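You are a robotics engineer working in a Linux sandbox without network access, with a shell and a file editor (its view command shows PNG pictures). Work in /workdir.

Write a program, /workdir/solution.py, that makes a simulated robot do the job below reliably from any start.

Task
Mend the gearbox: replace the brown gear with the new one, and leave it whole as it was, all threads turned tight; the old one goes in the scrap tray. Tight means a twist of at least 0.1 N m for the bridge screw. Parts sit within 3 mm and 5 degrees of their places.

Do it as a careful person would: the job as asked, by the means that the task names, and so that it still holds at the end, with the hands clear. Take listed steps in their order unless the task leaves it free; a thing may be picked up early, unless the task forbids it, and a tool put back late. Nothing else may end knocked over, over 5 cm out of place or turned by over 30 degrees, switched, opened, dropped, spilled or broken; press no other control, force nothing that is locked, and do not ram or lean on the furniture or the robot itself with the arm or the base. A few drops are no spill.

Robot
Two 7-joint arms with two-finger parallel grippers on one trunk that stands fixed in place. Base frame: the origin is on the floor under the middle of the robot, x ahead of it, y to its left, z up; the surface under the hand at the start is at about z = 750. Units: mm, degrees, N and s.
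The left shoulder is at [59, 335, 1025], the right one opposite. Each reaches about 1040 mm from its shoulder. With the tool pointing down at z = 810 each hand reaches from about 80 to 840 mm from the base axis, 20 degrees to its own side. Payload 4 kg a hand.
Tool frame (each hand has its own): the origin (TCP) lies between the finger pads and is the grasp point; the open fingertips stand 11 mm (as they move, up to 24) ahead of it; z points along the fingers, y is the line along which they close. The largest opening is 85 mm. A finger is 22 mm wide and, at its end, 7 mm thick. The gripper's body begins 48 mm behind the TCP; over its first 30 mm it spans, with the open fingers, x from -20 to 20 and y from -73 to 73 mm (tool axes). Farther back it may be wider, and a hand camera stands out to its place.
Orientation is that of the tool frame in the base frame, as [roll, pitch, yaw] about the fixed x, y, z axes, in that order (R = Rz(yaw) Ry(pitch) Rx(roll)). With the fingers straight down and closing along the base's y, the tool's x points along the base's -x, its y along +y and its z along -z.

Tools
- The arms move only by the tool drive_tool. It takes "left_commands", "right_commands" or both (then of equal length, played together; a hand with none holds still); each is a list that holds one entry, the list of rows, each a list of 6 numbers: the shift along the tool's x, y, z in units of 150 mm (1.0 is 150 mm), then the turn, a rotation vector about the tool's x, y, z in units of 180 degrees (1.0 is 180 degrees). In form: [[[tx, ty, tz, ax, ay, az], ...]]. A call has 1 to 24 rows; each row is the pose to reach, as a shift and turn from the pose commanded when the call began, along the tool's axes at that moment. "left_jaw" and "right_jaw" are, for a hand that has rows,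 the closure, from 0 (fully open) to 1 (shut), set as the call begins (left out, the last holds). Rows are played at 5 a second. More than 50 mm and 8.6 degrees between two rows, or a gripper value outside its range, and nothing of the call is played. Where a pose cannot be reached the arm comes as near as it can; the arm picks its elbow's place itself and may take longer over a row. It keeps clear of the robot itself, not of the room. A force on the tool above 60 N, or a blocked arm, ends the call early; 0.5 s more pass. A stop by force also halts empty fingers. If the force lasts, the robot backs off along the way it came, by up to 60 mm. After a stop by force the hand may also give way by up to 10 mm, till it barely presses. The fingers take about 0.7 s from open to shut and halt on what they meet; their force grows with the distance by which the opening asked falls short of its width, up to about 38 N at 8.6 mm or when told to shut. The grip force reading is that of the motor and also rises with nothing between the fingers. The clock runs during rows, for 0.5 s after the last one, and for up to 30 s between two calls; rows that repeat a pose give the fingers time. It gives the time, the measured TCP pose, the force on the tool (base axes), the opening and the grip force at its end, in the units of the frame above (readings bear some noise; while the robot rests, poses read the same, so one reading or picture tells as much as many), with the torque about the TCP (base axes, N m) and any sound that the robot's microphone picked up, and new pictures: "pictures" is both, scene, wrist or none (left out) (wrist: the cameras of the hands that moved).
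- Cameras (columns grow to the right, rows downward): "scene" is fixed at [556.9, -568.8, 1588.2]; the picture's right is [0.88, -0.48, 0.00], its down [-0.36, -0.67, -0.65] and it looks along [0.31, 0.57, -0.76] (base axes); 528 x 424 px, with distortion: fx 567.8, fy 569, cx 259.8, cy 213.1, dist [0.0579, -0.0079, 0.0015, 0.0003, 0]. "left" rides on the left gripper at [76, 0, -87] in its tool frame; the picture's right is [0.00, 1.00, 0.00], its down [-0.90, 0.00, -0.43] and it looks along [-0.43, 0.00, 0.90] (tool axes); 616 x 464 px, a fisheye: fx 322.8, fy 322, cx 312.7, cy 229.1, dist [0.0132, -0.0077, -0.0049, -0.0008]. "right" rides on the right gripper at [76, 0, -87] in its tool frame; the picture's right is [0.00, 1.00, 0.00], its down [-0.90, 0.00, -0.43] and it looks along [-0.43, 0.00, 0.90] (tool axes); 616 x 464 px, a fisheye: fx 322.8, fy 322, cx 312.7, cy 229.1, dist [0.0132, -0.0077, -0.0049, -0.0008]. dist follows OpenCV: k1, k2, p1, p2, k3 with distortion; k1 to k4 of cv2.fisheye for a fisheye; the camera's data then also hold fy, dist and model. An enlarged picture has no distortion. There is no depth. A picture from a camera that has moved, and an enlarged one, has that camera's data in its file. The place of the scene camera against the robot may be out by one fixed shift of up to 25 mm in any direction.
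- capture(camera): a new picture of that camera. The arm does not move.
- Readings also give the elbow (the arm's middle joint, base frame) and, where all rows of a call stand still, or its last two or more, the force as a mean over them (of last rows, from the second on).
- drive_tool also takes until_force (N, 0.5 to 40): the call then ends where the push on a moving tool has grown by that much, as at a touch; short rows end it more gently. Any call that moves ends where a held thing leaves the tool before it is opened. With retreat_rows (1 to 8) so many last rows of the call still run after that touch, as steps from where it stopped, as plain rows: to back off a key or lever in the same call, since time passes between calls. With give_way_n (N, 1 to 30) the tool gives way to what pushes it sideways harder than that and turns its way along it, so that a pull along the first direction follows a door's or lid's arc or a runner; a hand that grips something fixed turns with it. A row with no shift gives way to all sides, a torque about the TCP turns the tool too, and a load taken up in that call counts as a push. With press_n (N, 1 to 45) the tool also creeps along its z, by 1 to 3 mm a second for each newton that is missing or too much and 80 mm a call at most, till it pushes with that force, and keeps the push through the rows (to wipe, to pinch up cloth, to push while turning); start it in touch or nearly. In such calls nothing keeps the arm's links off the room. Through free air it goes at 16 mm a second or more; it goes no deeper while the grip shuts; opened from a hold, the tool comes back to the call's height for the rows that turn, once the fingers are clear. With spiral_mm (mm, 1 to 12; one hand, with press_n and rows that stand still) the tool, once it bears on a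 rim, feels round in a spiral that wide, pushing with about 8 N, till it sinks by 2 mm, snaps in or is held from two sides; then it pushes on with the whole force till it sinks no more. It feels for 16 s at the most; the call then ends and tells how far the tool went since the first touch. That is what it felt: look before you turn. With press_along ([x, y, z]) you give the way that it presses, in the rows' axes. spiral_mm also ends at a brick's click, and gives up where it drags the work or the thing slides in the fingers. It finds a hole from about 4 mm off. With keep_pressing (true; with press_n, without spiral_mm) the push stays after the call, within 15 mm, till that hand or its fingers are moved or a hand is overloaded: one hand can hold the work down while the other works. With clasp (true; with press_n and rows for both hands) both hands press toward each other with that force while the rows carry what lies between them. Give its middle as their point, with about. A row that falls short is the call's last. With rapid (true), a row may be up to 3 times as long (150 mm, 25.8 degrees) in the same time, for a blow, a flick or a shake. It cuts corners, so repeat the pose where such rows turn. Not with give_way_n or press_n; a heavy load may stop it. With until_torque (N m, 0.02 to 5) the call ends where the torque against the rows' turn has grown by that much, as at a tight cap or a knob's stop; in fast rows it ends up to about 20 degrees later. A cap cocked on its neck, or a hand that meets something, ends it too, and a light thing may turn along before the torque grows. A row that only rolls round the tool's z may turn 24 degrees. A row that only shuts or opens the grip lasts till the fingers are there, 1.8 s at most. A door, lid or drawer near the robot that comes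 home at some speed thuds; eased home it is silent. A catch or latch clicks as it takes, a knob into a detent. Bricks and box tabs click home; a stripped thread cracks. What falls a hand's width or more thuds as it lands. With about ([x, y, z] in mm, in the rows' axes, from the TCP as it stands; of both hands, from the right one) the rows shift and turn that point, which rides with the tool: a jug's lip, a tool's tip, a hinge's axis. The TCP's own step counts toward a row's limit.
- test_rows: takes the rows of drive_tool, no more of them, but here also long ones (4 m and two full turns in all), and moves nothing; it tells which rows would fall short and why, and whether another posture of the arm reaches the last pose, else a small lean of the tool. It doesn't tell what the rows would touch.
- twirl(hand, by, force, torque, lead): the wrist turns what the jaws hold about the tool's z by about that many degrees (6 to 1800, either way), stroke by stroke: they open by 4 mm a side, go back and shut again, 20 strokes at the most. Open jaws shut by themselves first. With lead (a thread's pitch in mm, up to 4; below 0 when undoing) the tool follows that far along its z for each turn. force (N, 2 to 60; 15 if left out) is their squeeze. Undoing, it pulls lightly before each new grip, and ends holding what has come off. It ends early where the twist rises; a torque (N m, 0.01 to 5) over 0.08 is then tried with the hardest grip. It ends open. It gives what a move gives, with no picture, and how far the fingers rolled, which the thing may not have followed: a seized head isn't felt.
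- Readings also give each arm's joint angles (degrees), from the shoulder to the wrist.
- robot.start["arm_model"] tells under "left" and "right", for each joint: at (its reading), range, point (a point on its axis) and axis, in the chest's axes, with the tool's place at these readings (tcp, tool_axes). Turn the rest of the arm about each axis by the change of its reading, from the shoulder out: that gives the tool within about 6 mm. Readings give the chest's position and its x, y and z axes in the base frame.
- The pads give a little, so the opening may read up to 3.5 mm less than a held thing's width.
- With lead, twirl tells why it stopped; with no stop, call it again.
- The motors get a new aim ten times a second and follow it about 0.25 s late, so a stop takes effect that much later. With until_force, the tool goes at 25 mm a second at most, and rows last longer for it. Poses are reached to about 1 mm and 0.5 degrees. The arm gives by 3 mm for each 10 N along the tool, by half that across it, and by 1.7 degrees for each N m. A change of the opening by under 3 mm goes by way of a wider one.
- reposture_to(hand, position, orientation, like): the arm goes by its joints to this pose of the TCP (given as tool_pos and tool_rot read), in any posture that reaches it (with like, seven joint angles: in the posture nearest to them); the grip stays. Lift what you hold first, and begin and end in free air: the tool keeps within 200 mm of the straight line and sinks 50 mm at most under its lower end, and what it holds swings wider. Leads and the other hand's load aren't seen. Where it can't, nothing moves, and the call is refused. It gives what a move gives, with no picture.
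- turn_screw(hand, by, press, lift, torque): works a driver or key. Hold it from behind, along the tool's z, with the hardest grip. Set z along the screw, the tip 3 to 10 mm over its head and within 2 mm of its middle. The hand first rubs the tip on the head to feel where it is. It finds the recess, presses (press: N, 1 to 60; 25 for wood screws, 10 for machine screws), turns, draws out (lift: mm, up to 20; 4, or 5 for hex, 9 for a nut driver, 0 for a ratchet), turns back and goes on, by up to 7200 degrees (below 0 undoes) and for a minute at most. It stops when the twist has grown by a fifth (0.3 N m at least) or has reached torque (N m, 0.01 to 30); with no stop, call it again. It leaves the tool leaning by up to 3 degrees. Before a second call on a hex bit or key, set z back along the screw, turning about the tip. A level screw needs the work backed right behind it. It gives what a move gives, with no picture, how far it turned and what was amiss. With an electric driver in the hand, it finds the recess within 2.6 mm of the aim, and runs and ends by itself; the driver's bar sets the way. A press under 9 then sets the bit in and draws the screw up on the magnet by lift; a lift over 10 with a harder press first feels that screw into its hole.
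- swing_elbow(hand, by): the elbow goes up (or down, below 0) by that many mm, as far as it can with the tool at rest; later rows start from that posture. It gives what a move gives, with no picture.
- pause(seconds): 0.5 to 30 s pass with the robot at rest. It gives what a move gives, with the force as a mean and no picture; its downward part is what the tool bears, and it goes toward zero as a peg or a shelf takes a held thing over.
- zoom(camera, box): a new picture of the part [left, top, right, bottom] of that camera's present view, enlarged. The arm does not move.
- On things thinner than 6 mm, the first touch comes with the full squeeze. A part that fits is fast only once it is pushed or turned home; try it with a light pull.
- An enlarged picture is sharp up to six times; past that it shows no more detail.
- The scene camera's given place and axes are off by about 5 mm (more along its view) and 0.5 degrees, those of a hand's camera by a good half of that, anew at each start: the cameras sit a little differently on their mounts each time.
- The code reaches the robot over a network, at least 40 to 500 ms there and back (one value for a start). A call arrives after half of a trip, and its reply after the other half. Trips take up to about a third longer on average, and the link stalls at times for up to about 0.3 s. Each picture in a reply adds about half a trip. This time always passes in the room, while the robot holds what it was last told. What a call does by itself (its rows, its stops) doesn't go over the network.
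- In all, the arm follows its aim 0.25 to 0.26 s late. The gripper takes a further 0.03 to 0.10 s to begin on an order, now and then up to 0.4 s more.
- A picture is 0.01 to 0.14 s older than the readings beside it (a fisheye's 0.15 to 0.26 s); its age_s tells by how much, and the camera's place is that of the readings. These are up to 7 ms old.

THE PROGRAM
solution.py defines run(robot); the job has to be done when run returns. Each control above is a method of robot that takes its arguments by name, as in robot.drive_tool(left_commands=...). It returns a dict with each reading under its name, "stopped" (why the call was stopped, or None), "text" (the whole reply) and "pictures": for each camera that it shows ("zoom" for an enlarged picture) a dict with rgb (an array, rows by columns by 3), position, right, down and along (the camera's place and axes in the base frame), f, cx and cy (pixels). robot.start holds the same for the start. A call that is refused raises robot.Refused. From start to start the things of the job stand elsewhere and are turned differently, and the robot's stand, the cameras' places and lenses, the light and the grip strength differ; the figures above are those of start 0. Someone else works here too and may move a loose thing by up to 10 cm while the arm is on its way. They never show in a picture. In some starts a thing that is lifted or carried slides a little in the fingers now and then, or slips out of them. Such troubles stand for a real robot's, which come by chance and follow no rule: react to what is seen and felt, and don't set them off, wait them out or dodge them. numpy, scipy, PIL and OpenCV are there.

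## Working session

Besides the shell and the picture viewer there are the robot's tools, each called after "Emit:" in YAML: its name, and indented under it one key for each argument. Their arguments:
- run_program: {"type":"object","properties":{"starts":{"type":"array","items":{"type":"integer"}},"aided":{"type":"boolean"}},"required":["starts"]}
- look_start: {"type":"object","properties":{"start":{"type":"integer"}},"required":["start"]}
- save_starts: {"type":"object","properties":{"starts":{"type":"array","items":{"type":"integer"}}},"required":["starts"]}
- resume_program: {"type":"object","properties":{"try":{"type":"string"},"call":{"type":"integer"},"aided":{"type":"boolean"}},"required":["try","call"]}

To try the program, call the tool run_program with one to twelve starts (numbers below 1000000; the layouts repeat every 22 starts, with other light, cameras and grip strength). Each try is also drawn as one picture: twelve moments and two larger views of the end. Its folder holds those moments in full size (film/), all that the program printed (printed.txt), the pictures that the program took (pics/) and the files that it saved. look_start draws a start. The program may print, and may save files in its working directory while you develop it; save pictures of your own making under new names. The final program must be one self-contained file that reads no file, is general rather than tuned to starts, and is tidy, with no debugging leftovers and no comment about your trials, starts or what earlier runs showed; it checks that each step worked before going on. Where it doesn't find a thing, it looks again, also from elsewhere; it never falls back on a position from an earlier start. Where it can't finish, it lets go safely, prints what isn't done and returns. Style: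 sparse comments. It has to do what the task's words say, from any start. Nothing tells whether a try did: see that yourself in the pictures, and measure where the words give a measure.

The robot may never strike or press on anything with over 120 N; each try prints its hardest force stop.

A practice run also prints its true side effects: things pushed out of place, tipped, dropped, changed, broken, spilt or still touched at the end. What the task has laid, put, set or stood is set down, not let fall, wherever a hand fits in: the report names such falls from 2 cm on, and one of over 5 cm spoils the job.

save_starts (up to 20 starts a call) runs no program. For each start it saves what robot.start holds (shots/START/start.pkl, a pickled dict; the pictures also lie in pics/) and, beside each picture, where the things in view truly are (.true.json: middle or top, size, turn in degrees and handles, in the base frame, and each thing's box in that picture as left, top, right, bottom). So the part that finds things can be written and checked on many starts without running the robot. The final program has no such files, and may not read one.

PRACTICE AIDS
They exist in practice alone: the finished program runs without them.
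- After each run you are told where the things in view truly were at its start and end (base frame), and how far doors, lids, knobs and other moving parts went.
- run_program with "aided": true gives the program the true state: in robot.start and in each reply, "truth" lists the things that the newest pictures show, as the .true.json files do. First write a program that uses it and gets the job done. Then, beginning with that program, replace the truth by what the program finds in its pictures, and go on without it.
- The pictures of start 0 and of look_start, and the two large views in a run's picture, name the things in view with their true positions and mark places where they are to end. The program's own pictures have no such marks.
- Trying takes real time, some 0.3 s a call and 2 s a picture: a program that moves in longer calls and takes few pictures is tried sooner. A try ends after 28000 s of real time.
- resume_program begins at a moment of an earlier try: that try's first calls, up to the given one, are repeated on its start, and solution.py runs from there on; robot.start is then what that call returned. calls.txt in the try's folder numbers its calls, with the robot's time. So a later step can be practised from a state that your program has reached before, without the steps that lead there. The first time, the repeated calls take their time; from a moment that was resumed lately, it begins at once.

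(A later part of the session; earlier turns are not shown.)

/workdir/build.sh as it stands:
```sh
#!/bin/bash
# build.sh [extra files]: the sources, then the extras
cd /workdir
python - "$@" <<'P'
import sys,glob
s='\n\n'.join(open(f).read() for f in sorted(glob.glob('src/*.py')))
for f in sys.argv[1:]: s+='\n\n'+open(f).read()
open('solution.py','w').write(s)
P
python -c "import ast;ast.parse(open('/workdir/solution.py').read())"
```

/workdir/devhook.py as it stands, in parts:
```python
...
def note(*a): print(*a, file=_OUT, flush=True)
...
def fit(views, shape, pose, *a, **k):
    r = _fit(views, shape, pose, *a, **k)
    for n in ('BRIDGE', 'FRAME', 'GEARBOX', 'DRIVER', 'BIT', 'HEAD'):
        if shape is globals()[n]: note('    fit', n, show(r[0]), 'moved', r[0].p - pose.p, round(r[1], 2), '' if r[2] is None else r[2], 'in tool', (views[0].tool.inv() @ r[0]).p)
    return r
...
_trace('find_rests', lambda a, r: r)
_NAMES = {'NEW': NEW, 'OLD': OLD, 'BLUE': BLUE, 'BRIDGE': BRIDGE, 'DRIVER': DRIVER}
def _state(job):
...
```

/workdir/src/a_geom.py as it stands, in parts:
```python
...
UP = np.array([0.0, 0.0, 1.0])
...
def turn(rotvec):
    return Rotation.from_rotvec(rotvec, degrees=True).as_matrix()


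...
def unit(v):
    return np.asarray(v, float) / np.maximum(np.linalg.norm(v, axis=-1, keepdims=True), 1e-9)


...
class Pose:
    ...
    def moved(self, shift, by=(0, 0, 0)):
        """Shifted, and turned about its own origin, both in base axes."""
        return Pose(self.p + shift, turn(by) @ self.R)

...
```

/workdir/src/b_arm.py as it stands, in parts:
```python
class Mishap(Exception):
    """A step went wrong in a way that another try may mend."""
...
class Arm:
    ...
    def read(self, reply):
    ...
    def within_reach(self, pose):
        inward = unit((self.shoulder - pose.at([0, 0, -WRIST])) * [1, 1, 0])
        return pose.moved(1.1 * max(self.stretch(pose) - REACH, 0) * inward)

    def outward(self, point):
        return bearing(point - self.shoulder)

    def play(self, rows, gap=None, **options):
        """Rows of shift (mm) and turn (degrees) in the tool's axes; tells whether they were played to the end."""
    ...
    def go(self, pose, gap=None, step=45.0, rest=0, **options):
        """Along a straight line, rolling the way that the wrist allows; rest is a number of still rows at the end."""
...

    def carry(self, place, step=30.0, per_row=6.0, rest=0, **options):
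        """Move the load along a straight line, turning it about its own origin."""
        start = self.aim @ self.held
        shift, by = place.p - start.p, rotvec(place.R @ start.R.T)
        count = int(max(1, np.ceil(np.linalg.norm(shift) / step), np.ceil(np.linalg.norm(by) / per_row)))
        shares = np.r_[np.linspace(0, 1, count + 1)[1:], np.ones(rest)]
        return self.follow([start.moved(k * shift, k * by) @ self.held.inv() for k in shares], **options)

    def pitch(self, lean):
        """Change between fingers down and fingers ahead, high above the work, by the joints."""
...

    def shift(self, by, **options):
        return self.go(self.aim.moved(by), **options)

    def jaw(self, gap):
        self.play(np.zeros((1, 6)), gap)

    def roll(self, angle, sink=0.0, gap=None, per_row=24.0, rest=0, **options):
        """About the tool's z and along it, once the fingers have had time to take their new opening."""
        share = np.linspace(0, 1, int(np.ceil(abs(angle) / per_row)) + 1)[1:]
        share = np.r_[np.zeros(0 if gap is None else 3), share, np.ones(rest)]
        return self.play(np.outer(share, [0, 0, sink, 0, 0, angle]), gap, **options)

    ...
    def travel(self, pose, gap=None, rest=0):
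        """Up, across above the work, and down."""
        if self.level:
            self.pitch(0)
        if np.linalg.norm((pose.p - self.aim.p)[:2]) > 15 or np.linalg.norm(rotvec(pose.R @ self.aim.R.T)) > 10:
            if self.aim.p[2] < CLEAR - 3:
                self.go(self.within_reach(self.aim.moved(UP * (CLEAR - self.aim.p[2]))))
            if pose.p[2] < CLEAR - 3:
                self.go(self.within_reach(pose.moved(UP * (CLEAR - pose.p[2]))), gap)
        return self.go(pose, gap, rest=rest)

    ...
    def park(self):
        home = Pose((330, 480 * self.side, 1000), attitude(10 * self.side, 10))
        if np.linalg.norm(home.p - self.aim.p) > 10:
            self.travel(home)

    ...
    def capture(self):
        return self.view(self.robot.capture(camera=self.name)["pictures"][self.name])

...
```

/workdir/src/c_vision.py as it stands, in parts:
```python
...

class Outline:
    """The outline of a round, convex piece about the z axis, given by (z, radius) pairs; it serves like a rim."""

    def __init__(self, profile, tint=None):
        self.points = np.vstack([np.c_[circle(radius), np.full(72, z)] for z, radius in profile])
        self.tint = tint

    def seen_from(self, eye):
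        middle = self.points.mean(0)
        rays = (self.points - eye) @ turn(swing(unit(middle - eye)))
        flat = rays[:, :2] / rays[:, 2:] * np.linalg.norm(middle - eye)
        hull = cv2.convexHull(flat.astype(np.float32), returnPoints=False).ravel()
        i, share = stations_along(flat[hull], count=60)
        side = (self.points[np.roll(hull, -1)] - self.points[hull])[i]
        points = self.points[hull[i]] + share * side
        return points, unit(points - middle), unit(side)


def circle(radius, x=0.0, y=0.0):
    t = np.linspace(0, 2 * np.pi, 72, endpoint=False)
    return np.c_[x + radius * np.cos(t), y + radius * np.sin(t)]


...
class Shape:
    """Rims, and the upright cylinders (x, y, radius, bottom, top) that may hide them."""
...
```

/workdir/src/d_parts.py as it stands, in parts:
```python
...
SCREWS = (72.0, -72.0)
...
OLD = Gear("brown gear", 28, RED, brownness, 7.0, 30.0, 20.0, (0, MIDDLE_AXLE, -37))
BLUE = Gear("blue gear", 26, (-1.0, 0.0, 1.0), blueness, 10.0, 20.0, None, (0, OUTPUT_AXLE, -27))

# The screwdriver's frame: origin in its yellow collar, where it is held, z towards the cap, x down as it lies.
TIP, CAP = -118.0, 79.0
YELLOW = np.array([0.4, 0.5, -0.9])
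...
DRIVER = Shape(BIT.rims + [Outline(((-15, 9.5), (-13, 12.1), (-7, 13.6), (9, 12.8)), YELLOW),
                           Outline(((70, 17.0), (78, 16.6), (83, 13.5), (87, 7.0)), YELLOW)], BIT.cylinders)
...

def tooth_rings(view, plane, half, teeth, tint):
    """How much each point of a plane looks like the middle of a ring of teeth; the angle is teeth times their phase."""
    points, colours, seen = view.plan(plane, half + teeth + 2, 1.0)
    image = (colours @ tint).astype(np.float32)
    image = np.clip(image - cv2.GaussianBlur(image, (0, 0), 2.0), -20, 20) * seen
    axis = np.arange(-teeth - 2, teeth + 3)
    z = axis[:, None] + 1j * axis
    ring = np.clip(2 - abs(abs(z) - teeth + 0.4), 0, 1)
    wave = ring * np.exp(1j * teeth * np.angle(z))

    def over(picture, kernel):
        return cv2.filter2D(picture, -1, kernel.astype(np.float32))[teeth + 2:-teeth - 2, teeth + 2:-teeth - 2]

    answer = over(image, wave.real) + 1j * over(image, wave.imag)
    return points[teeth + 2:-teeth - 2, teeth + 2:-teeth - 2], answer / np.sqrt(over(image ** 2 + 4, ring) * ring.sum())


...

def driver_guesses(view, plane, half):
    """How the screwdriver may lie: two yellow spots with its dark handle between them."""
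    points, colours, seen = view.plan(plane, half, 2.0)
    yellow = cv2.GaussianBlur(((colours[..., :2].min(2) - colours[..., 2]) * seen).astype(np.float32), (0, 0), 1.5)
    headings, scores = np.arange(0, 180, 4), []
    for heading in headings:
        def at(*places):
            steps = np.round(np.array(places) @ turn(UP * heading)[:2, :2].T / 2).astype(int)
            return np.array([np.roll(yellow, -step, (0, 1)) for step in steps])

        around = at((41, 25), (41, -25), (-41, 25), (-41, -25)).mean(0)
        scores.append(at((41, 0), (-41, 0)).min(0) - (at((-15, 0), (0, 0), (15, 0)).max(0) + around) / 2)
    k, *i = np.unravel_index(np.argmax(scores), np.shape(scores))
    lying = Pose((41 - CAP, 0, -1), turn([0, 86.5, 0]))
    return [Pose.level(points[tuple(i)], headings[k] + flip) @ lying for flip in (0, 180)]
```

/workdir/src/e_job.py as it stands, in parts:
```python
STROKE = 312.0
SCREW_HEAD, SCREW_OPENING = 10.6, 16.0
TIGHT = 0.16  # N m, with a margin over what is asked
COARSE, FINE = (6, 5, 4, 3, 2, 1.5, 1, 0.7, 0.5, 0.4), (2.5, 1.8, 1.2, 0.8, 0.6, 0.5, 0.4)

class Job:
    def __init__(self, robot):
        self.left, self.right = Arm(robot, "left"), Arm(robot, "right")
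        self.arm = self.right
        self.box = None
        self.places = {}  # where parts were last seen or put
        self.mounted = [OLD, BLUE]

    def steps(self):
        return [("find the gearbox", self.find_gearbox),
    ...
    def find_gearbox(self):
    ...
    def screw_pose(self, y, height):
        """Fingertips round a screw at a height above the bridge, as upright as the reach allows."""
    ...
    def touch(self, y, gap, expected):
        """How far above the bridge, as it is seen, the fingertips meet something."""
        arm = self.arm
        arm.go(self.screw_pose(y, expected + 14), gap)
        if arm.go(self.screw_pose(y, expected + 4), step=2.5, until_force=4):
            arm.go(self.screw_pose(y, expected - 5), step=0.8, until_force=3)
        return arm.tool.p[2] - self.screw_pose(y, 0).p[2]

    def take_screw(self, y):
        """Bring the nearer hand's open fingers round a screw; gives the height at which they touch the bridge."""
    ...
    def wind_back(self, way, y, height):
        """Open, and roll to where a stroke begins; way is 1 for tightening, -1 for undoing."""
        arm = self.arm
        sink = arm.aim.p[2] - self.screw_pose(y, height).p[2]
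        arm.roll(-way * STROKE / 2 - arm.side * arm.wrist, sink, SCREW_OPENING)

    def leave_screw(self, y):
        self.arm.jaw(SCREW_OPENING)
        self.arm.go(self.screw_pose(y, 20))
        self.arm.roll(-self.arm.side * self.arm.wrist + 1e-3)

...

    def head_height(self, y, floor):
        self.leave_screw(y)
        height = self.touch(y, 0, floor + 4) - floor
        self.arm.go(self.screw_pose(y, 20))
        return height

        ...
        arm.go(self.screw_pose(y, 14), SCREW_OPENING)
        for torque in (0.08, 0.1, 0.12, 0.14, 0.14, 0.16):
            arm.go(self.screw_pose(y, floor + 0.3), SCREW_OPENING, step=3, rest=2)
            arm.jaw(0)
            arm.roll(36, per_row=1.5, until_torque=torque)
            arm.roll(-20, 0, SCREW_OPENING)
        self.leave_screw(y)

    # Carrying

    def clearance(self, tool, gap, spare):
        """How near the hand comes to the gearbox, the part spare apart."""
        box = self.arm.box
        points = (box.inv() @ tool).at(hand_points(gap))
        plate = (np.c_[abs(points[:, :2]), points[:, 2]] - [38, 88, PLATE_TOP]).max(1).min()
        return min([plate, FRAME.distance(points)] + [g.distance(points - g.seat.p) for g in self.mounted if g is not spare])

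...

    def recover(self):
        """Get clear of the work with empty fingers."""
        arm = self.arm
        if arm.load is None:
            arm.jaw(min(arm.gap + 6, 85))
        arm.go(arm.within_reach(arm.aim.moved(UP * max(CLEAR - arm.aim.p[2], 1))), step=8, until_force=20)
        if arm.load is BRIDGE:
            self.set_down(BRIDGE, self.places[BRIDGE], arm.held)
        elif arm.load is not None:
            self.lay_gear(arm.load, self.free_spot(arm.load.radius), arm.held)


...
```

```bash
cd /workdir && cp -r src src_driver && python - <<'E'
import re
p='src/e_job.py'; s=open(p).read()
a=s.index('    # The screwdriver'); b=s.index('    def recover(self):')
s=s[:a]+s[b:]
a=s.index('    def head_height'); b=s.index('    # Carrying')
s=s[:a]+'''    def run_in(self, y, floor):
        """Turn a screw in with the fingers until its head lies on the bridge."""
        arm = self.arm
        for stroke in range(18):
            self.wind_back(1, y, floor + np.clip(2.7 - 0.4 * stroke, 0.6, 1.5))
            arm.roll(STROKE, 0.9 if stroke < 5 else 0.3, 0, until_torque=0.25)
            if stroke >= 7 and stroke % 2:
                self.leave_screw(y)
                height = self.touch(y, 0, floor + HEAD_HEIGHT) - floor
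                if abs(height - HEAD_HEIGHT) < 0.8:
                    return
                arm.go(self.screw_pose(y, 20))
                arm.go(self.screw_pose(y, 14), SCREW_OPENING, rest=2)
                arm.go(self.screw_pose(y, floor + 1), step=3, until_force=8)
        raise Mishap("the screw does not draw home")

    def wring(self, y, torque):
        """Twist a screw with the shut fingertips pressed on its head; tells whether it bore the torque."""
        arm = self.arm
        # Under load the arm strays outward, so the push is aimed a little inward.
        along = arm.aim.R.T @ unit(turn(UP * arm.outward(arm.aim.p)) @ [-0.4, 0, -1])
        press = dict(press_n=43, press_along=along.tolist())
        arm.play(np.zeros((6, 6)), keep_pressing=True, **press)
        arm.roll(60, per_row=4, until_torque=torque, **press)
        bore = "torque" in (arm.stopped or "")
        arm.go(self.screw_pose(y, 12))
        return bore

    def tighten(self, y):
        floor = self.take_screw(y)
        self.run_in(y, floor)
        for stroke in range(6):
            if self.wring(y, WRUNG if stroke < 2 else TIGHT):
                return self.arm.go(self.screw_pose(y, 20))
            self.arm.roll(-60)
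            if abs(self.touch(y, 0, floor + HEAD_HEIGHT) - floor - HEAD_HEIGHT) > 1:
                break
        raise Mishap("the screw does not bear the twist")

'''+s[b:]
s=s.replace('''SCREW_HEAD, SCREW_OPENING = 10.6, 16.0
TIGHT = 0.16  # N m, with a margin over what is asked
''','''SCREW_HEAD, HEAD_HEIGHT, SCREW_OPENING = 10.6, 3.7, 16.0
TIGHT, WRUNG = 0.12, 0.2  # N m: the twist that a screw has to bear, and the twist that is tried for
''')
open(p,'w').write(s)
p='src/d_parts.py'; s=open(p).read()
s=s[:s.index('\n\ndef driver_guesses')]
a=s.index("\n# The screwdriver's frame"); b=s.index('\n\ndef tooth_rings')
s=s[:a]+s[b:]
s=re.sub(r'HEAD = Shape.*\n','',s)
open(p,'w').write(s)
p='src/c_vision.py'; s=open(p).read()
a=s.index('class Outline'); b=s.index('def circle')
s=s[:a]+s[b:]
open(p,'w').write(s)
p='src/b_arm.py'; s=open(p).read()
a=s.index('    def carry('); b=s.index('    def shift(')
s=s[:a]+s[b:]
s=s.replace('''        if self.level:
            self.pitch(0)
''','')
open(p,'w').write(s)
p='devhook.py'; s=open(p).read()
s=s.replace(", 'DRIVER', 'BIT', 'HEAD')",")").replace(", 'DRIVER': DRIVER}","}")
open(p,'w').write(s)
E
cat > x6.py <<'E'
def _exp(job):
    job.find_gearbox()
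    for y in SCREWS:
        floor = job.take_screw(y); arm = job.arm; r = arm.robot
        def yaw(tag):
            arm.go(job.screw_pose(y, 25)); arm.jaw(60)
            rep = r.capture(camera=arm.name); note('YAW', tag, [(t['centre'][:2], t['yaw']) for t in rep.get('truth') or [] if 'bridge screw' in t['name']])
        yaw('start')
        job.wind_back(1, y, floor + 0.6); arm.roll(STROKE, 0.3, 0, until_torque=0.25); job.leave_screw(y)
        yaw('pinch')
        for torque in (0.2, 0.2, 0.12, 0.13, 0.14):
            arm.roll(-30 - arm.side * arm.wrist, 0, 0)
            note('height', job.touch(y, 0, floor + 3.7) - floor)
            ok = job.wring(y, torque)
            yaw(f'{torque} {"STOP" if ok else "-"}')
        arm.go(job.screw_pose(y, 40))
    arm.park()
Job.steps = lambda job: [('exp', lambda: _exp(job))]
Job.recover = lambda job: 1 / 0
E
./build.sh devhook.py x6.py
```

```text
(no output)
```

Emit:
run_program:
  starts: [9,20,4,13]
  aided: true

```text
start 9: the program ran to its end; ended at 51 s after 27 calls; force stops 0; side effects: none; picture: runs/024_start9/film.png
truly, at the start (base frame, mm): new gear middle [791.0, -95.0, 770.0], turned 6.0 degrees; blue output gear middle [696.0, 44.0, 832.0], turned 3.0 degrees; red bearing bridge middle [696.0, 78.0, 852.0], turned -90.0 degrees; bridge screw middle [696.0, 150.0, 844.0], turned -90.0 degrees; bridge screw middle [696.0, 6.0, 844.0], turned -90.0 degrees; brown gear middle [696.0, 82.0, 827.0], turned 84.0 degrees; drive scrap top [690.0, 342.0, 762.0], turned -90.0 degrees; scrap tray middle [690.0, 342.0, 770.0], turned -90.0 degrees; yellow cross screwdriver middle [622.0, -110.0, 773.0], turned -90.0 degrees; gearbox frame middle [696.0, 78.0, 803.0], turned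 -90.0 degrees; repair board middle [670.0, 80.0, 759.0], turned -90.0 degrees; thumb nut middle [850.0, 460.0, 764.0], turned -63.0 degrees; clamp plate middle [850.0, 460.0, 762.0], turned -63.0 degrees
truly, at the end (base frame, mm): new gear middle [791.0, -95.0, 770.0], turned 6.0 degrees; blue output gear middle [696.0, 44.0, 832.0], turned 3.0 degrees; red bearing bridge middle [696.0, 78.0, 852.0], turned -90.0 degrees; bridge screw middle [696.0, 150.0, 844.0], turned -90.0 degrees; bridge screw middle [696.0, 6.0, 844.0], turned -90.0 degrees; brown gear middle [696.0, 82.0, 827.0], turned 84.0 degrees; drive scrap top [690.0, 342.0, 762.0], turned -90.0 degrees; gearbox frame middle [696.0, 78.0, 803.0], turned -90.0 degrees; repair board middle [670.0, 80.0, 759.0], turned -90.0 degrees; scrap tray middle [690.0, 342.0, 770.0], turned -90.0 degrees; parts scale tare button middle [839.0, -15.0, 769.0], slid to -0.0 (shut 0.0, open 2.0); parts tray middle [875.0, 265.0, 760.0], turned -90.0 degrees; parts scale middle [925.0, 40.0, 759.0], turned -90.0 degrees; yellow cross screwdriver middle [622.0, -110.0, 773.0], turned -90.0 degrees; ball bearing middle [835.0, -100.0, 753.0], turned -90.0 degrees; thumb nut middle [850.0, 460.0, 764.0], turned -63.0 degrees
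truly, parts that move: parts scale tare button slides from 0 (shut) to 2 (open) mm: -0 at the start, -0 to -0 on the way, -0 at the end; tight bore of the green idler wheel slides from 0 (shut) to 5 (open) mm: 0 at the start, 0 to 0 on the way, 0 at the end
ERR Refused('row 4 steps farther than a row can; nothing moved')

start 20: the program ran to its end; ended at 36 s after 21 calls; force stops 0; side effects: none; picture: runs/024_start20/film.png
truly, at the start (base frame, mm): new gear middle [686.0, -336.0, 773.0], turned 0.0 degrees; blue output gear middle [696.0, -156.0, 832.0], turned 3.0 degrees; red bearing bridge middle [696.0, -122.0, 852.0], turned -90.0 degrees; bridge screw middle [696.0, -50.0, 844.0], turned -90.0 degrees; bridge screw middle [696.0, -194.0, 844.0], turned -90.0 degrees; brown gear middle [696.0, -118.0, 827.0], turned 84.0 degrees; drive scrap top [690.0, 142.0, 762.0], turned -90.0 degrees; yellow cross screwdriver middle [622.0, -310.0, 773.0], turned -90.0 degrees; scrap tray middle [690.0, 142.0, 770.0], turned -90.0 degrees; gearbox frame middle [696.0, -122.0, 803.0], turned -90.0 degrees; repair board middle [670.0, -120.0, 759.0], turned -90.0 degrees
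truly, at the end (base frame, mm): new gear middle [686.0, -336.0, 773.0], turned 0.0 degrees; blue output gear middle [696.0, -156.0, 832.0], turned 3.0 degrees; red bearing bridge middle [696.0, -122.0, 852.0], turned -90.0 degrees; bridge screw middle [696.0, -50.0, 844.0], turned -90.0 degrees; bridge screw middle [696.0, -194.0, 844.0], turned -90.0 degrees; brown gear middle [696.0, -118.0, 827.0], turned 84.0 degrees; drive scrap top [690.0, 142.0, 762.0], turned -90.0 degrees; gearbox frame middle [696.0, -122.0, 803.0], turned -90.0 degrees; repair board middle [670.0, -120.0, 759.0], turned -90.0 degrees; scrap tray middle [690.0, 142.0, 770.0], turned -90.0 degrees; parts scale tare button middle [839.0, -215.0, 769.0], slid to -0.0 (shut 0.0, open 2.0); parts tray middle [875.0, 65.0, 760.0], turned -90.0 degrees; yellow cross screwdriver middle [622.0, -310.0, 773.0], turned -90.0 degrees; parts scale middle [925.0, -160.0, 759.0], turned -90.0 degrees; ball bearing middle [835.0, -300.0, 753.0], turned -90.0 degrees; thumb nut middle [850.0, 260.0, 764.0], turned -63.0 degrees
truly, parts that move: parts scale tare button slides from 0 (shut) to 2 (open) mm: -0 at the start, -0 to -0 on the way, -0 at the end; tight bore of the green idler wheel slides from 0 (shut) to 5 (open) mm: 0 at the start, 0 to 0 on the way, 0 at the end
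ERR Refused('row 4 steps farther than a row can; nothing moved')

start 4: the program ran to its end; ended at 36 s after 21 calls; force stops 0; side effects: none; picture: runs/024_start4/film.png
truly, at the start (base frame, mm): new gear middle [663.0, -268.0, 773.0], turned -57.0 degrees; blue output gear middle [596.0, -106.0, 832.0], turned 3.0 degrees; red bearing bridge middle [596.0, -72.0, 852.0], turned -90.0 degrees; bridge screw middle [596.0, 0.0, 844.0], turned -90.0 degrees; bridge screw middle [596.0, -144.0, 844.0], turned -90.0 degrees; brown gear middle [596.0, -68.0, 827.0], turned 84.0 degrees; drive scrap top [590.0, 192.0, 762.0], turned -90.0 degrees; yellow cross screwdriver middle [522.0, -260.0, 773.0], turned -90.0 degrees; gearbox frame middle [596.0, -72.0, 803.0], turned -90.0 degrees; repair board middle [570.0, -70.0, 759.0], turned -90.0 degrees; scrap tray middle [590.0, 192.0, 770.0], turned -90.0 degrees; ball bearing middle [735.0, -250.0, 753.0], turned -90.0 degrees; tight bore of the green idler wheel middle [750.0, -310.0, 758.0], slid to 0.0 (shut 0.0, open 5.0); green idler wheel middle [750.0, -310.0, 756.0], turned -90.0 degrees; parts scale tare button middle [739.0, -165.0, 769.0], slid to -0.0 (shut 0.0, open 2.0)
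truly, at the end (base frame, mm): new gear middle [663.0, -268.0, 773.0], turned -57.0 degrees; blue output gear middle [596.0, -106.0, 832.0], turned 3.0 degrees; red bearing bridge middle [596.0, -72.0, 852.0], turned -90.0 degrees; bridge screw middle [596.0, 0.0, 844.0], turned -90.0 degrees; bridge screw middle [596.0, -144.0, 844.0], turned -90.0 degrees; brown gear middle [596.0, -68.0, 827.0], turned 84.0 degrees; drive scrap top [590.0, 192.0, 762.0], turned -90.0 degrees; gearbox frame middle [596.0, -72.0, 803.0], turned -90.0 degrees; repair board middle [570.0, -70.0, 759.0], turned -90.0 degrees; scrap tray middle [590.0, 192.0, 770.0], turned -90.0 degrees; parts scale tare button middle [739.0, -165.0, 769.0], slid to -0.0 (shut 0.0, open 2.0); parts tray middle [775.0, 115.0, 760.0], turned -90.0 degrees; yellow cross screwdriver middle [522.0, -260.0, 773.0], turned -90.0 degrees; parts scale middle [825.0, -110.0, 759.0], turned -90.0 degrees; ball bearing middle [735.0, -250.0, 753.0], turned -90.0 degrees; small purple finger knuckle middle [842.0, 242.0, 756.0], turned -102.0 degrees
truly, parts that move: tight bore of the green idler wheel slides from 0 (shut) to 5 (open) mm: 0 at the start, 0 to 0 on the way, 0 at the end; parts scale tare button slides from 0 (shut) to 2 (open) mm: -0 at the start, -0 to -0 on the way, -0 at the end
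ERR Refused('row 4 steps farther than a row can; nothing moved')

start 13: the program ran to its end; ended at 44 s after 21 calls; force stops 0; side effects: none; picture: runs/024_start13/film.png
truly, at the start (base frame, mm): new gear middle [749.0, -319.0, 769.0], turned -136.0 degrees; blue output gear middle [646.0, -156.0, 832.0], turned 3.0 degrees; red bearing bridge middle [646.0, -122.0, 852.0], turned -90.0 degrees; bridge screw middle [646.0, -50.0, 844.0], turned -90.0 degrees; bridge screw middle [646.0, -194.0, 844.0], turned -90.0 degrees; brown gear middle [646.0, -118.0, 827.0], turned 84.0 degrees; drive scrap top [640.0, 142.0, 762.0], turned -90.0 degrees; yellow cross screwdriver middle [572.0, -310.0, 773.0], turned -90.0 degrees; gearbox frame middle [646.0, -122.0, 803.0], turned -90.0 degrees; repair board middle [620.0, -120.0, 759.0], turned -90.0 degrees; scrap tray middle [640.0, 142.0, 770.0], turned -90.0 degrees; parts scale tare button middle [789.0, -215.0, 769.0], slid to -0.0 (shut 0.0, open 2.0); ball bearing middle [785.0, -300.0, 753.0], turned -90.0 degrees
truly, at the end (base frame, mm): new gear middle [749.0, -319.0, 769.0], turned -136.0 degrees; blue output gear middle [646.0, -156.0, 832.0], turned 3.0 degrees; red bearing bridge middle [646.0, -122.0, 852.0], turned -90.0 degrees; bridge screw middle [646.0, -50.0, 844.0], turned -90.0 degrees; bridge screw middle [646.0, -194.0, 844.0], turned -90.0 degrees; brown gear middle [646.0, -118.0, 827.0], turned 84.0 degrees; drive scrap top [640.0, 142.0, 762.0], turned -90.0 degrees; gearbox frame middle [646.0, -122.0, 803.0], turned -90.0 degrees; repair board middle [620.0, -120.0, 759.0], turned -90.0 degrees; scrap tray middle [640.0, 142.0, 770.0], turned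 -90.0 degrees; parts scale tare button middle [789.0, -215.0, 769.0], slid to -0.0 (shut 0.0, open 2.0); parts tray middle [825.0, 65.0, 760.0], turned -90.0 degrees; parts scale middle [875.0, -160.0, 759.0], turned -90.0 degrees; yellow cross screwdriver middle [572.0, -310.0, 773.0], turned -90.0 degrees; ball bearing middle [785.0, -300.0, 753.0], turned -90.0 degrees; thumb nut middle [800.0, 260.0, 764.0], turned -63.0 degrees
truly, parts that move: parts scale tare button slides from 0 (shut) to 2 (open) mm: -0 at the start, -0 to -0 on the way, -0 at the end; tight bore of the green idler wheel slides from 0 (shut) to 5 (open) mm: 0 at the start, 0 to 0 on the way, 0 at the end
ERR Refused('row 4 steps farther than a row can; nothing moved')
```

```bash
cd /workdir && for s in 9 20 4 13; do echo == $s; grep -h -E "YAW|press_n|height" runs/024_start$s/log.txt | sed -e "s/'keep_pressing': True//; s/the commanded pose.*//; s/e \[0. 0. 0.\] \[0. 0. 0.\]//; s/'press_along': \[[^]]*\]//; s/q \[.*'press_n'//" | cut -c1-170 | awk '/YAW/ || (NR<16)'; done
```

```text
== 9
YAW start [([696.0, 150.0], -90.0), ([696.0, 6.0], -90.0)]
== 20
YAW start [([696.0, -50.0], -90.0), ([696.0, -194.0], -90.0)]
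== 4
YAW start [([596.0, 0.0], -90.0), ([596.0, -144.0], -90.0)]
== 13
YAW start [([646.0, -50.0], -90.0), ([646.0, -194.0], -90.0)]
```

```bash
cd /workdir && python - <<'E'
p='src/b_arm.py'; s=open(p).read()
s=s.replace("share = np.linspace(0, 1, int(np.ceil(abs(angle) / per_row)) + 1)[1:]","share = np.linspace(0, 1, int(np.ceil(max(abs(angle) / per_row, min(2 * abs(sink), 20), 1))) + 1)[1:]")
open(p,'w').write(s)
p='src/e_job.py'; s=open(p).read()
s=s.replace("self.arm.roll(-self.arm.side * self.arm.wrist + 1e-3)","self.arm.roll(-self.arm.side * self.arm.wrist)")
open(p,'w').write(s)
E
sed -i "/yaw('start')/d" x6.py; ./build.sh devhook.py x6.py
```

```text
(no output)
```

Emit:
run_program:
  starts: [9,20,4]
  aided: true

```text
start 9: the program ran to its end; ended at 148 s after 77 calls; force stops 1, the hardest at 60 N; side effects: drive screw0 is still touched; picture: runs/025_start9/film.png
truly, at the start (base frame, mm): new gear middle [791.0, -95.0, 770.0], turned 6.0 degrees; blue output gear middle [696.0, 44.0, 832.0], turned 3.0 degrees; red bearing bridge middle [696.0, 78.0, 852.0], turned -90.0 degrees; bridge screw middle [696.0, 150.0, 844.0], turned -90.0 degrees; bridge screw middle [696.0, 6.0, 844.0], turned -90.0 degrees; brown gear middle [696.0, 82.0, 827.0], turned 84.0 degrees; drive scrap top [690.0, 342.0, 762.0], turned -90.0 degrees; scrap tray middle [690.0, 342.0, 770.0], turned -90.0 degrees; yellow cross screwdriver middle [622.0, -110.0, 773.0], turned -90.0 degrees; gearbox frame middle [696.0, 78.0, 803.0], turned -90.0 degrees; repair board middle [670.0, 80.0, 759.0], turned -90.0 degrees; thumb nut middle [850.0, 460.0, 764.0], turned -63.0 degrees; clamp plate middle [850.0, 460.0, 762.0], turned -63.0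 degrees
truly, at the end (base frame, mm): new gear middle [791.0, -95.0, 770.0], turned 5.0 degrees; blue output gear middle [695.0, 44.0, 832.0], turned 3.0 degrees; red bearing bridge middle [695.0, 78.0, 852.0], turned -90.0 degrees; bridge screw middle [695.0, 150.0, 844.0], turned -108.0 degrees; bridge screw middle [695.0, 6.0, 844.0], turned -90.0 degrees; brown gear middle [695.0, 82.0, 827.0], turned 83.0 degrees; drive scrap top [690.0, 342.0, 762.0], turned -90.0 degrees; gearbox frame middle [695.0, 78.0, 803.0], turned -90.0 degrees; repair board middle [670.0, 80.0, 759.0], turned -90.0 degrees; scrap tray middle [690.0, 342.0, 770.0], turned -90.0 degrees; parts scale tare button middle [839.0, -15.0, 769.0], slid to -0.0 (shut 0.0, open 2.0); parts tray middle [875.0, 265.0, 760.0], turned -90.0 degrees; yellow cross screwdriver middle [622.0, -110.0, 773.0], turned -90.0 degrees; parts scale middle [925.0, 40.0, 759.0], turned -90.0 degrees; ball bearing middle [835.0, -100.0, 753.0], turned -90.0 degrees; thumb nut middle [850.0, 460.0, 764.0], turned -63.0 degrees
truly, parts that move: parts scale tare button slides from 0 (shut) to 2 (open) mm: -0 at the start, -0 to -0 on the way, -0 at the end; tight bore of the green idler wheel slides from 0 (shut) to 5 (open) mm: 0 at the start, 0 to 0 on the way, 0 at the end
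Could not exp: stopped in row 1 (left hand): the force on the tool passed its limit at 60 N (the readings are from after the stop); the commanded pose is now the measured one
ERR ZeroDivisionError('division by zero')

start 20: the program ran to its end; ended at 185 s after 102 calls; force stops 4, the hardest at 60 N; side effects: none; picture: runs/025_start20/film.png
truly, at the start (base frame, mm): new gear middle [686.0, -336.0, 773.0], turned 0.0 degrees; blue output gear middle [696.0, -156.0, 832.0], turned 3.0 degrees; red bearing bridge middle [696.0, -122.0, 852.0], turned -90.0 degrees; bridge screw middle [696.0, -50.0, 844.0], turned -90.0 degrees; bridge screw middle [696.0, -194.0, 844.0], turned -90.0 degrees; brown gear middle [696.0, -118.0, 827.0], turned 84.0 degrees; drive scrap top [690.0, 142.0, 762.0], turned -90.0 degrees; yellow cross screwdriver middle [622.0, -310.0, 773.0], turned -90.0 degrees; scrap tray middle [690.0, 142.0, 770.0], turned -90.0 degrees; gearbox frame middle [696.0, -122.0, 803.0], turned -90.0 degrees; repair board middle [670.0, -120.0, 759.0], turned -90.0 degrees
truly, at the end (base frame, mm): new gear middle [685.0, -336.0, 773.0], turned 0.0 degrees; blue output gear middle [695.0, -156.0, 832.0], turned 3.0 degrees; red bearing bridge middle [695.0, -123.0, 852.0], turned -90.0 degrees; bridge screw middle [695.0, -51.0, 844.0], turned -106.0 degrees; bridge screw middle [695.0, -195.0, 844.0], turned -100.0 degrees; brown gear middle [695.0, -118.0, 827.0], turned 84.0 degrees; drive scrap top [689.0, 142.0, 762.0], turned -90.0 degrees; gearbox frame middle [695.0, -123.0, 803.0], turned -90.0 degrees; repair board middle [669.0, -120.0, 759.0], turned -90.0 degrees; yellow cross screwdriver middle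 [621.0, -310.0, 773.0], turned -90.0 degrees; parts scale tare button middle [839.0, -215.0, 769.0], slid to -0.0 (shut 0.0, open 2.0); ball bearing middle [835.0, -300.0, 753.0], turned -90.0 degrees; tight bore of the green idler wheel middle [850.0, -360.0, 758.0], slid to 0.0 (shut 0.0, open 5.0); green idler wheel middle [850.0, -360.0, 756.0], turned -90.0 degrees; parts scale middle [925.0, -160.0, 759.0], turned -90.0 degrees; parts tray middle [875.0, 65.0, 760.0], turned -90.0 degrees
truly, parts that move: parts scale tare button slides from 0 (shut) to 2 (open) mm: -0 at the start, -0 to -0 on the way, -0 at the end; tight bore of the green idler wheel slides from 0 (shut) to 5 (open) mm: 0 at the start, 0 to 0 on the way, 0 at the end
Could not exp: stopped in row 1 (right hand): the held thing left the tool; the commanded pose is now the measured one
ERR ZeroDivisionError('division by zero')

start 4: the program ran to its end; ended at 232 s after 140 calls; force stops 3, the hardest at 60 N; side effects: none; picture: runs/025_start4/film.png
truly, at the start (base frame, mm): new gear middle [663.0, -268.0, 773.0], turned -57.0 degrees; blue output gear middle [596.0, -106.0, 832.0], turned 3.0 degrees; red bearing bridge middle [596.0, -72.0, 852.0], turned -90.0 degrees; bridge screw middle [596.0, 0.0, 844.0], turned -90.0 degrees; bridge screw middle [596.0, -144.0, 844.0], turned -90.0 degrees; brown gear middle [596.0, -68.0, 827.0], turned 84.0 degrees; drive scrap top [590.0, 192.0, 762.0], turned -90.0 degrees; yellow cross screwdriver middle [522.0, -260.0, 773.0], turned -90.0 degrees; gearbox frame middle [596.0, -72.0, 803.0], turned -90.0 degrees; repair board middle [570.0, -70.0, 759.0], turned -90.0 degrees; scrap tray middle [590.0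, 192.0, 770.0], turned -90.0 degrees; ball bearing middle [735.0, -250.0, 753.0], turned -90.0 degrees; tight bore of the green idler wheel middle [750.0, -310.0, 758.0], slid to 0.0 (shut 0.0, open 5.0); green idler wheel middle [750.0, -310.0, 756.0], turned -90.0 degrees; parts scale tare button middle [739.0, -165.0, 769.0], slid to -0.0 (shut 0.0, open 2.0)
truly, at the end (base frame, mm): new gear middle [662.0, -268.0, 773.0], turned -57.0 degrees; blue output gear middle [594.0, -106.0, 832.0], turned 3.0 degrees; red bearing bridge middle [595.0, -72.0, 852.0], turned -90.0 degrees; bridge screw middle [595.0, 0.0, 844.0], turned -112.0 degrees; bridge screw middle [595.0, -144.0, 844.0], turned -115.0 degrees; brown gear middle [594.0, -68.0, 827.0], turned 84.0 degrees; drive scrap top [589.0, 192.0, 762.0], turned -90.0 degrees; yellow cross screwdriver middle [521.0, -260.0, 773.0], turned -90.0 degrees
truly, parts that move: tight bore of the green idler wheel slides from 0 (shut) to 5 (open) mm: 0 at the start, 0 to 0 on the way, 0 at the end; parts scale tare button slides from 0 (shut) to 2 (open) mm: -0 at the start, -0 to -0 on the way, -0 at the end
```

```bash
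cd /workdir && for s in 9 20 4; do echo == $s; grep -h -E "YAW|press_n|height" runs/025_start$s/log.txt | sed -e "s/'keep_pressing': True//; s/the commanded pose.*//; s/e \[0. 0. 0.\] \[0. 0. 0.\]//; s/'press_along': \[[^]]*\]//; s/q \[.*'press_n'//" | cut -c1-170 | awk '/YAW/ || (NR<16)'; done
```

```text
== 9
YAW pinch [([696.0, 150.0], -101.0), ([696.0, 6.0], -90.0)]
height 3.8999999999999773
 #36 77.1 l n6 [694.9 149.8 876.4]  F [ 6.  -1.7 29.4] T [-0.44 -0.89 -0.02] gap 0.1 11.9 : 43, } 
 #37 82.7 l n15 [693.2 149.1 876.3]  F [ 3.6 -4.2 51.4] T [-0.25 -0.61 -0.01] gap 0.1 12.1 : 43, } 
YAW 0.2 - [([696.0, 150.0], -104.0), ([695.0, 6.0], -90.0)]
height 4.0
 #45 92.5 l n6 [684.2 156.1 872.7]  F [ 9.8 -2.4 28.5] T [0.39 0.51 0.03] gap 0.0 17.3 : 43, } 
 #46 93.5 l n15 [683.4 157.5 872.8]  F [-0.8  0.7  0.6] T [0.01 0.06 0.01] gap 0.0 17.4 : 43, } ['stopped in row 3 (left hand): the torque grew by the amount asked; 
YAW 0.2 STOP [([696.0, 150.0], -104.0), ([696.0, 6.0], -90.0)]
height 3.5
 #55 106.1 l n6 [695.3 149.5 876.5]  F [ 8.9 -2.4 39.1] T [-0.2  -0.5   0.09] gap 0.0 12.4 : 43, } 
 #56 111.4 l n15 [693.4 150.  877.1]  F [-1.1 -0.5  1.7] T [0.02 0.01 0.04] gap 0.0 12.1 : 43, } ['stops so far: 1', 'stopped in row 15 (left hand): the arm was blocked; 
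YAW 0.12 - [([695.0, 150.0], -106.0), ([695.0, 6.0], -90.0)]
height 3.7999999999999545
 #65 123.4 l n6 [692.5 150.1 876.4]  F [10.1 -1.3 32.5] T [-0.03 -0.5   0.02] gap 0.0 12.2 : 43, } ['stops so far: 1']
YAW 0.13 - [([695.0, 150.0], -107.0), ([695.0, 6.0], -90.0)]
== 20
YAW pinch [([696.0, -50.0], -99.0), ([696.0, -194.0], -90.0)]
height 3.6000000000000227
 #30 61.1 r n6 [694.  -52.3 876.2]  F [10.5  4.8 32.9] T [0.54 0.42 0.06] gap 0.3 10.8 : 43, } 
 #31 66.8 r n15 [691.8 -53.3 876.7]  F [-0.4  0.5  2.6] T [-0.01 -0.02  0.01] gap 0.3 15.8 : 43, } ['stops so far: 1', 'stopped in row 15 (right hand): the arm was blocke
YAW 0.2 - [([696.0, -50.0], -103.0), ([696.0, -194.0], -90.0)]
height 3.699999999999932
 #40 79.9 r n6 [694.1 -51.5 876.4]  F [10.7  3.5 30.9] T [0.43 0.48 0.02] gap 0.1 11.5 : 43, } ['stops so far: 1']
 #41 84.1 r n15 [692.8 -53.9 876.7]  F [-1.  -0.4  1.9] T [0.   0.04 0.02] gap 0.1 16.1 : 43, } ['stops so far: 2, the hardest at 60 N', 'stopped in row 15 (right hand): 
YAW 0.2 - [([696.0, -50.0], -105.0), ([695.0, -194.0], -90.0)]
height 3.6000000000000227
 #50 96.8 r n6 [692.5 -52.2 876.3]  F [ 9.2  2.7 33.4] T [-0.04 -0.16  0.06] gap 0.1 11.3 : 43, } ['stops so far: 2, the hardest at 60 N']
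 #51 100.1 r n15 [690.5 -52.6 876.6]  F [-0.9  0.7  2.8] T [0.01 0.02 0.01] gap 0.1 11.3 : 43, } ['stops so far: 3, the hardest at 60 N', 'stopped in row 8 (right hand): 
YAW 0.12 - [([696.0, -51.0], -105.0), ([695.0, -195.0], -90.0)]
height 3.7999999999999545
 #60 113.3 r n6 [692.2 -51.8 876.1]  F [ 7.9  2.3 29.7] T [ 0.28  0.4  -0.03] gap 0.0 11.2 : 43, } ['stops so far: 3, the hardest at 60 N']
YAW 0.13 - [([695.0, -51.0], -105.0), ([695.0, -195.0], -90.0)]
YAW 0.14 - [([695.0, -51.0], -106.0), ([695.0, -195.0], -90.0)]
YAW pinch [([695.0, -51.0], -106.0), ([695.0, -195.0], -98.0)]
YAW 0.2 - [([695.0, -51.0], -106.0), ([695.0, -195.0], -101.0)]
== 4
YAW pinch [([596.0, 0.0], -111.0), ([596.0, -144.0], -90.0)]
height 3.5
 #30 61.2 r n6 [594.9  -1.3 876.3]  F [ 9.2  5.2 38.9] T [ 0.37  0.11 -0.02] gap 0.0 31.4 : 43, } 
 #31 62.8 r n15 [594.6  -2.4 876.7]  F [-0.7 -1.4  5.2] T [-0.16 -0.35  0.02] gap 0.0 33.2 : 43, } ['stops so far: 1, the hardest at 60 N', 'stopped in row 4 (right hand)
YAW 0.2 - [([596.0, 0.0], -111.0), ([596.0, -144.0], -90.0)]
height 3.699999999999932
 #40 74.5 r n6 [594.1  -0.7 876.2]  F [ 8.   3.4 37.7] T [0.49 0.93 0.07] gap 0.1 31.1 : 43, } ['stops so far: 1, the hardest at 60 N']
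 #41 80.1 r n15 [592.6  -2.8 876.3]  F [ 5.6  0.5 49.3] T [0.22 0.4  0.09] gap 0.1 31.0 : 43, } ['stops so far: 1, the hardest at 60 N']
YAW 0.2 - [([596.0, 0.0], -111.0), ([595.0, -144.0], -90.0)]
height 3.699999999999932
 #49 89.8 r n6 [588.1  -2.7 875.8]  F [ 7.9  6.8 44.9] T [-0.27 -1.48 -0.05] gap 0.6 28.7 : 43, } ['stops so far: 1, the hardest at 60 N']
 #50 91.3 r n15 [587.7  -3.6 876.7]  F [-0.7 -0.3  1.4] T [0.06 0.05 0.01] gap 0.6 28.9 : 43, } ['stops so far: 2, the hardest at 60 N', 'stopped in row 3 (right hand): t
YAW 0.12 - [([596.0, 0.0], -111.0), ([595.0, -144.0], -90.0)]
height 3.7999999999999545
 #59 103.0 r n6 [594.4  -1.7 876.1]  F [ 6.3  5.5 52.5] T [-0.98 -2.32 -0.13] gap 0.0 31.0 : 43, } ['stops so far: 2, the hardest at 60 N']
YAW 0.13 - [([596.0, -1.0], -112.0), ([595.0, -145.0], -90.0)]
YAW 0.14 - [([595.0, -1.0], -112.0), ([595.0, -145.0], -90.0)]
YAW pinch [([595.0, -1.0], -112.0), ([595.0, -145.0], -110.0)]
YAW 0.2 - [([595.0, 0.0], -112.0), ([595.0, -144.0], -112.0)]
YAW 0.2 - [([595.0, 0.0], -112.0), ([595.0, -144.0], -113.0)]
YAW 0.12 STOP [([595.0, 0.0], -112.0), ([595.0, -144.0], -113.0)]
YAW 0.13 - [([595.0, 0.0], -112.0), ([595.0, -144.0], -114.0)]
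YAW 0.14 STOP [([595.0, 0.0], -112.0), ([595.0, -144.0], -115.0)]
```

```bash
cd /workdir; grep -E "^ #(6[5-9]|7[0-3]) " runs/023_start4/log.txt | cut -c1-330; echo; grep -E "^ #(4[0-6]) " runs/025_start9/log.txt | cut -c1-300;  echo; grep -E "^ #(4[5-9]) " runs/025_start4/log.txt | cut -c1-300; tail -12 runs/025_start20/log.txt | grep "#" | cut -c1-300
```

```text
 #65 111.6 l n1 [595.6  -1.6 876.8] e [ -0.7   -1.43 -20.43] [-0.2  0.4 -0.4] F [ 1.9 -5.1 12.3] T [0.01 0.3  0.03] gap 0.0 30.6 q [-14  73  26]  
 #66 113.4 l n1 [595.8  -1.4 876.5] e [0. 0. 0.] [0. 0. 0.] F [-0.1 -0.8  0.9] T [0.04 0.01 0.02] gap 60.4 0.1 q [-14  73  26]  
 #68 114.9 l n3 [591.9   2.7 864.7] e [ -3.9   4.1 -11.8] [0.9 1.  0.3] F [-2.9  0.4  2.3] T [-0.07  0.02 -0.12] gap 60.8 0.8 q [-48  83 -13]  
 #69 116.2 l n1 [592.6   4.  877.4] e [ -3.7    4.17 -13.9 ] [1.  1.  0.4] F [-2.8 -1.3 -1. ] T [0.   0.08 0.  ] gap 0.0 32.6 q [-47  84 -14]  
 #70 117.8 l n5 [592.7   4.9 869.2] e [ -3.6    5.07 -12.1 ] [1.  0.9 0.4] F [-3.1  1.   1.7] T [ 0.01  0.03 -0.03] gap 0.0 32.5 q [-47  83 -14] {'until_force': 4} 
 #71 120.8 l n12 [593.2   4.6 859. ] e [ -3.1    4.77 -13.3 ] [1.1 0.9 0.4] F [-3.4  0.6  1.7] T [-0.03  0.02 -0.03] gap 0.0 33.1 q [-47  82 -13] {'until_force': 3} 
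 #72 122.4 l n5 [590.8   5.1 844.3] e [0. 0. 0.] [0. 0. 0.] F [-14.5   4.2  23.3] T [ 0.03 -0.01 -0.02] gap 0.0 30.8 q [-47  79 -13] {'press_n': 45, 'keep_pressing': True} 
 #73 123.5 l n3 [588.6   4.9 843. ] e [0. 0. 0.] [0. 0. 0.] F [-20.8   6.6  43.1] T [ 0.15 -0.36 -0.09] gap 0.0 31.3 q [-47  77 -12] {'press_n': 45, 'keep_pressing': True} 

 #40 86.1 l n1 [693.9 150.2 876.1] e [0. 0. 0.] [0. 0. 0.] F [ 0.   0.4 -0.4] T [ 0.    0.01 -0.02] gap 60.0 0.0 q [-29  80  31]  
 #42 89.1 l n6 [690.2 147.3 876.7] e [-3.7 -2.9  0.6] [ 0.4  0.5 -0.2] F [ 6.2 -6.7 21.8] T [ 0.05 -0.03 -0.1 ] gap 0.0 12.5 q [-41  85 -25]  
 #43 89.9 l n1 [688.2 152.4 876.7] e [ -7.78   2.76 -14.  ] [0.7 1.4 0.2] F [ 0.1 -1.9  7. ] T [-0.09 -0.14 -0.03] gap 0.0 17.1 q [-41  86 -26]  
 #44 90.7 l n5 [688.6 154.1 877. ] e [-7.38  4.46 -3.7 ] [0.9 1.7 0.4] F [0.1 0.2 3.2] T [-0.14 -0.32 -0.02] gap 0.0 17.4 q [-40  87 -26] {'until_force': 4} ["stopped in row 1 (left hand): the force on the tool changed by as much as was asked; the commanded pose now lies on the row's line, as far al
 #45 92.5 l n6 [684.2 156.1 872.7] e [0. 0. 0.] [0. 0. 0.] F [ 9.8 -2.4 28.5] T [0.39 0.51 0.03] gap 0.0 17.3 q [-40  81 -24] {'keep_pressing': True, 'press_n': 43, 'press_along': [-0.270637710331454, -0.2543349449629496, 0.9284766908852594]} 
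 #46 93.5 l n15 [683.4 157.5 872.8] e [0. 0. 0.] [0. 0. 0.] F [-0.8  0.7  0.6] T [0.01 0.06 0.01] gap 0.0 17.4 q [-40  79 -20] {'until_torque': 0.2, 'press_n': 43, 'press_along': [-0.270637710331454, -0.2543349449629496, 0.9284766908852594]} ['stopped in row 3 (left hand): the torque grew by the amo

 #46 86.4 r n6 [594.4  -4.5 876.8] e [ 1.7 -3.1 -0.2] [ 0.1  0.5 -0.3] F [ 8.2 -1.2 18.9] T [ 0.32  0.03 -0.05] gap 0.6 30.5 q [60 88 26]  ['stops so far: 1, the hardest at 60 N']
 #47 87.2 r n1 [591.3  -2.8 876.8] e [ -4.68  -2.61 -14.  ] [-0.7  1.6  0.4] F [ 2.5 -1.   5.6] T [-0.13 -0.39 -0.03] gap 0.6 28.9 q [59 89 27]  ['stops so far: 1, the hardest at 60 N']
 #48 88.0 r n5 [590.2  -1.8 876.8] e [0. 0. 0.] [0. 0. 0.] F [0.4 0.1 1.1] T [ 0.02  0.01 -0.02] gap 0.6 29.6 q [58 89 27] {'until_force': 4} ['stops so far: 1, the hardest at 60 N', "stopped in row 1 (right hand): the force on the tool changed by as much as was asked; the commanded pose now lies on
 #49 89.8 r n6 [588.1  -2.7 875.8] e [0. 0. 0.] [0. 0. 0.] F [ 7.9  6.8 44.9] T [-0.27 -1.48 -0.05] gap 0.6 28.7 q [59 85 24] {'keep_pressing': True, 'press_n': 43, 'press_along': [-0.20400110769816238, -0.2769254254314555, 0.9389866116231531]} ['stops so far: 1, the hardest at 60 N']
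```

```bash
cd /workdir && python - <<'E'
p='src/e_job.py'; s=open(p).read()
a=s.index('    def run_in'); b=s.index('    # Carrying')
s=s[:a]+'''    def bears(self, torque, angle, per_row, **options):
        """Twist slowly; tells whether the screw resisted with that torque."""
        self.arm.roll(angle, per_row=per_row, until_torque=torque, **options)
        return "torque" in (self.arm.stopped or "")

    def head_is_down(self, y, floor):
        return abs(self.touch(y, 0, floor + HEAD_HEIGHT) - floor - HEAD_HEIGHT) < 0.8

    def run_in(self, y, floor):
        """Turn a screw until its head lies on the bridge; tells whether the fingers' pinch has made it tight."""
        arm = self.arm
        for stroke in range(20):
            self.wind_back(1, y, floor + np.clip(2.7 - 0.4 * stroke, 0.6, 1.5))
            arm.roll(STROKE, 0.9 if stroke < 5 else 0.3, 0, until_torque=0.3)
            if stroke >= 8 and stroke % 2 == 0:
                self.wind_back(0, y, floor + 0.6)
                arm.jaw(0)
                tight = self.bears(1.4 * TIGHT, 36, 1.5)
                self.leave_screw(y)
                if self.head_is_down(y, floor):
                    return tight
                arm.go(self.screw_pose(y, 20))
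                arm.go(self.screw_pose(y, 14), SCREW_OPENING, rest=3)
                arm.go(self.screw_pose(y, floor + 1), step=3, until_force=8)
        raise Mishap("the screw does not draw home")

    def wring(self, y, floor, torque):
        """Twist a screw with the shut fingertips pressed on its head, which takes the arm's force, not the grip's."""
        arm = self.arm
        arm.go(self.screw_pose(y, 20))
        arm.roll(-30 - arm.side * arm.wrist)
        if not self.head_is_down(y, floor):
            raise Mishap("the fingertips did not come down on the screw")
        arm.play(np.zeros((6, 6)), press_n=45, keep_pressing=True)
        tight = self.bears(torque, 60, 3, press_n=45)
        arm.go(arm.within_reach(arm.aim.moved(UP * 45)), step=15, rest=3)
        return tight

    def tighten(self, y):
        floor = self.take_screw(y)
        if not (self.run_in(y, floor) or any(self.wring(y, floor, k * TIGHT) for k in (1.8, 1.8, 1.2, 1.2, 1.2))):
            self.undone.append("confirm the twist of a bridge screw")
        self.arm.go(self.screw_pose(y, 25))

'''+s[b:]
s=s.replace('''TIGHT, WRUNG = 0.12, 0.2  # N m: the twist that a screw has to bear, and the twist that is tried for
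''','''TIGHT = 0.1  # N m
''')
s=s.replace('''        self.mounted = [OLD, BLUE]
''','''        self.mounted = [OLD, BLUE]
        self.undone = []
''')
s=s.replace("way is 1 for tightening, -1 for undoing.","way is 1 for tightening, -1 for undoing, 0 for mid-range.")
open(p,'w').write(s)
E
cat > x6.py <<'E'
def _exp(job):
    job.find_gearbox()
    for y in SCREWS:
        floor = job.take_screw(y); arm = job.arm; r = arm.robot
        def yaw(tag):
            arm.go(job.screw_pose(y, 25)); arm.jaw(60)
            rep = r.capture(camera=arm.name); note('YAW', tag, [(t['centre'][:2], t['yaw']) for t in rep.get('truth') or [] if 'bridge screw' in t['name']]); arm.jaw(0)
        if y < 0:
            job.wind_back(1, y, floor + 0.6); arm.roll(STROKE, 0.3, 0, until_torque=0.3)
            job.wind_back(0, y, floor + 0.6); arm.jaw(0); ok = job.bears(0.14, 36, 1.5); g = r.last[arm.name + '_grip_force']
            job.leave_screw(y)
            yaw(f'pinch {ok} {g}')
        else:
            job.leave_screw(y); arm.jaw(0)
        for torque in (0.18, 0.18, 0.12, 0.12, 0.12):
            ok = job.wring(y, floor, torque)
            yaw(f'{torque} {"STOP" if ok else "-"}')
        arm.go(job.screw_pose(y, 40))
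    arm.park()
Job.steps = lambda job: [('exp', lambda: _exp(job))]
Job.recover = lambda job: 1 / 0
E
./build.sh devhook.py x6.py
```

```text
(no output)
```

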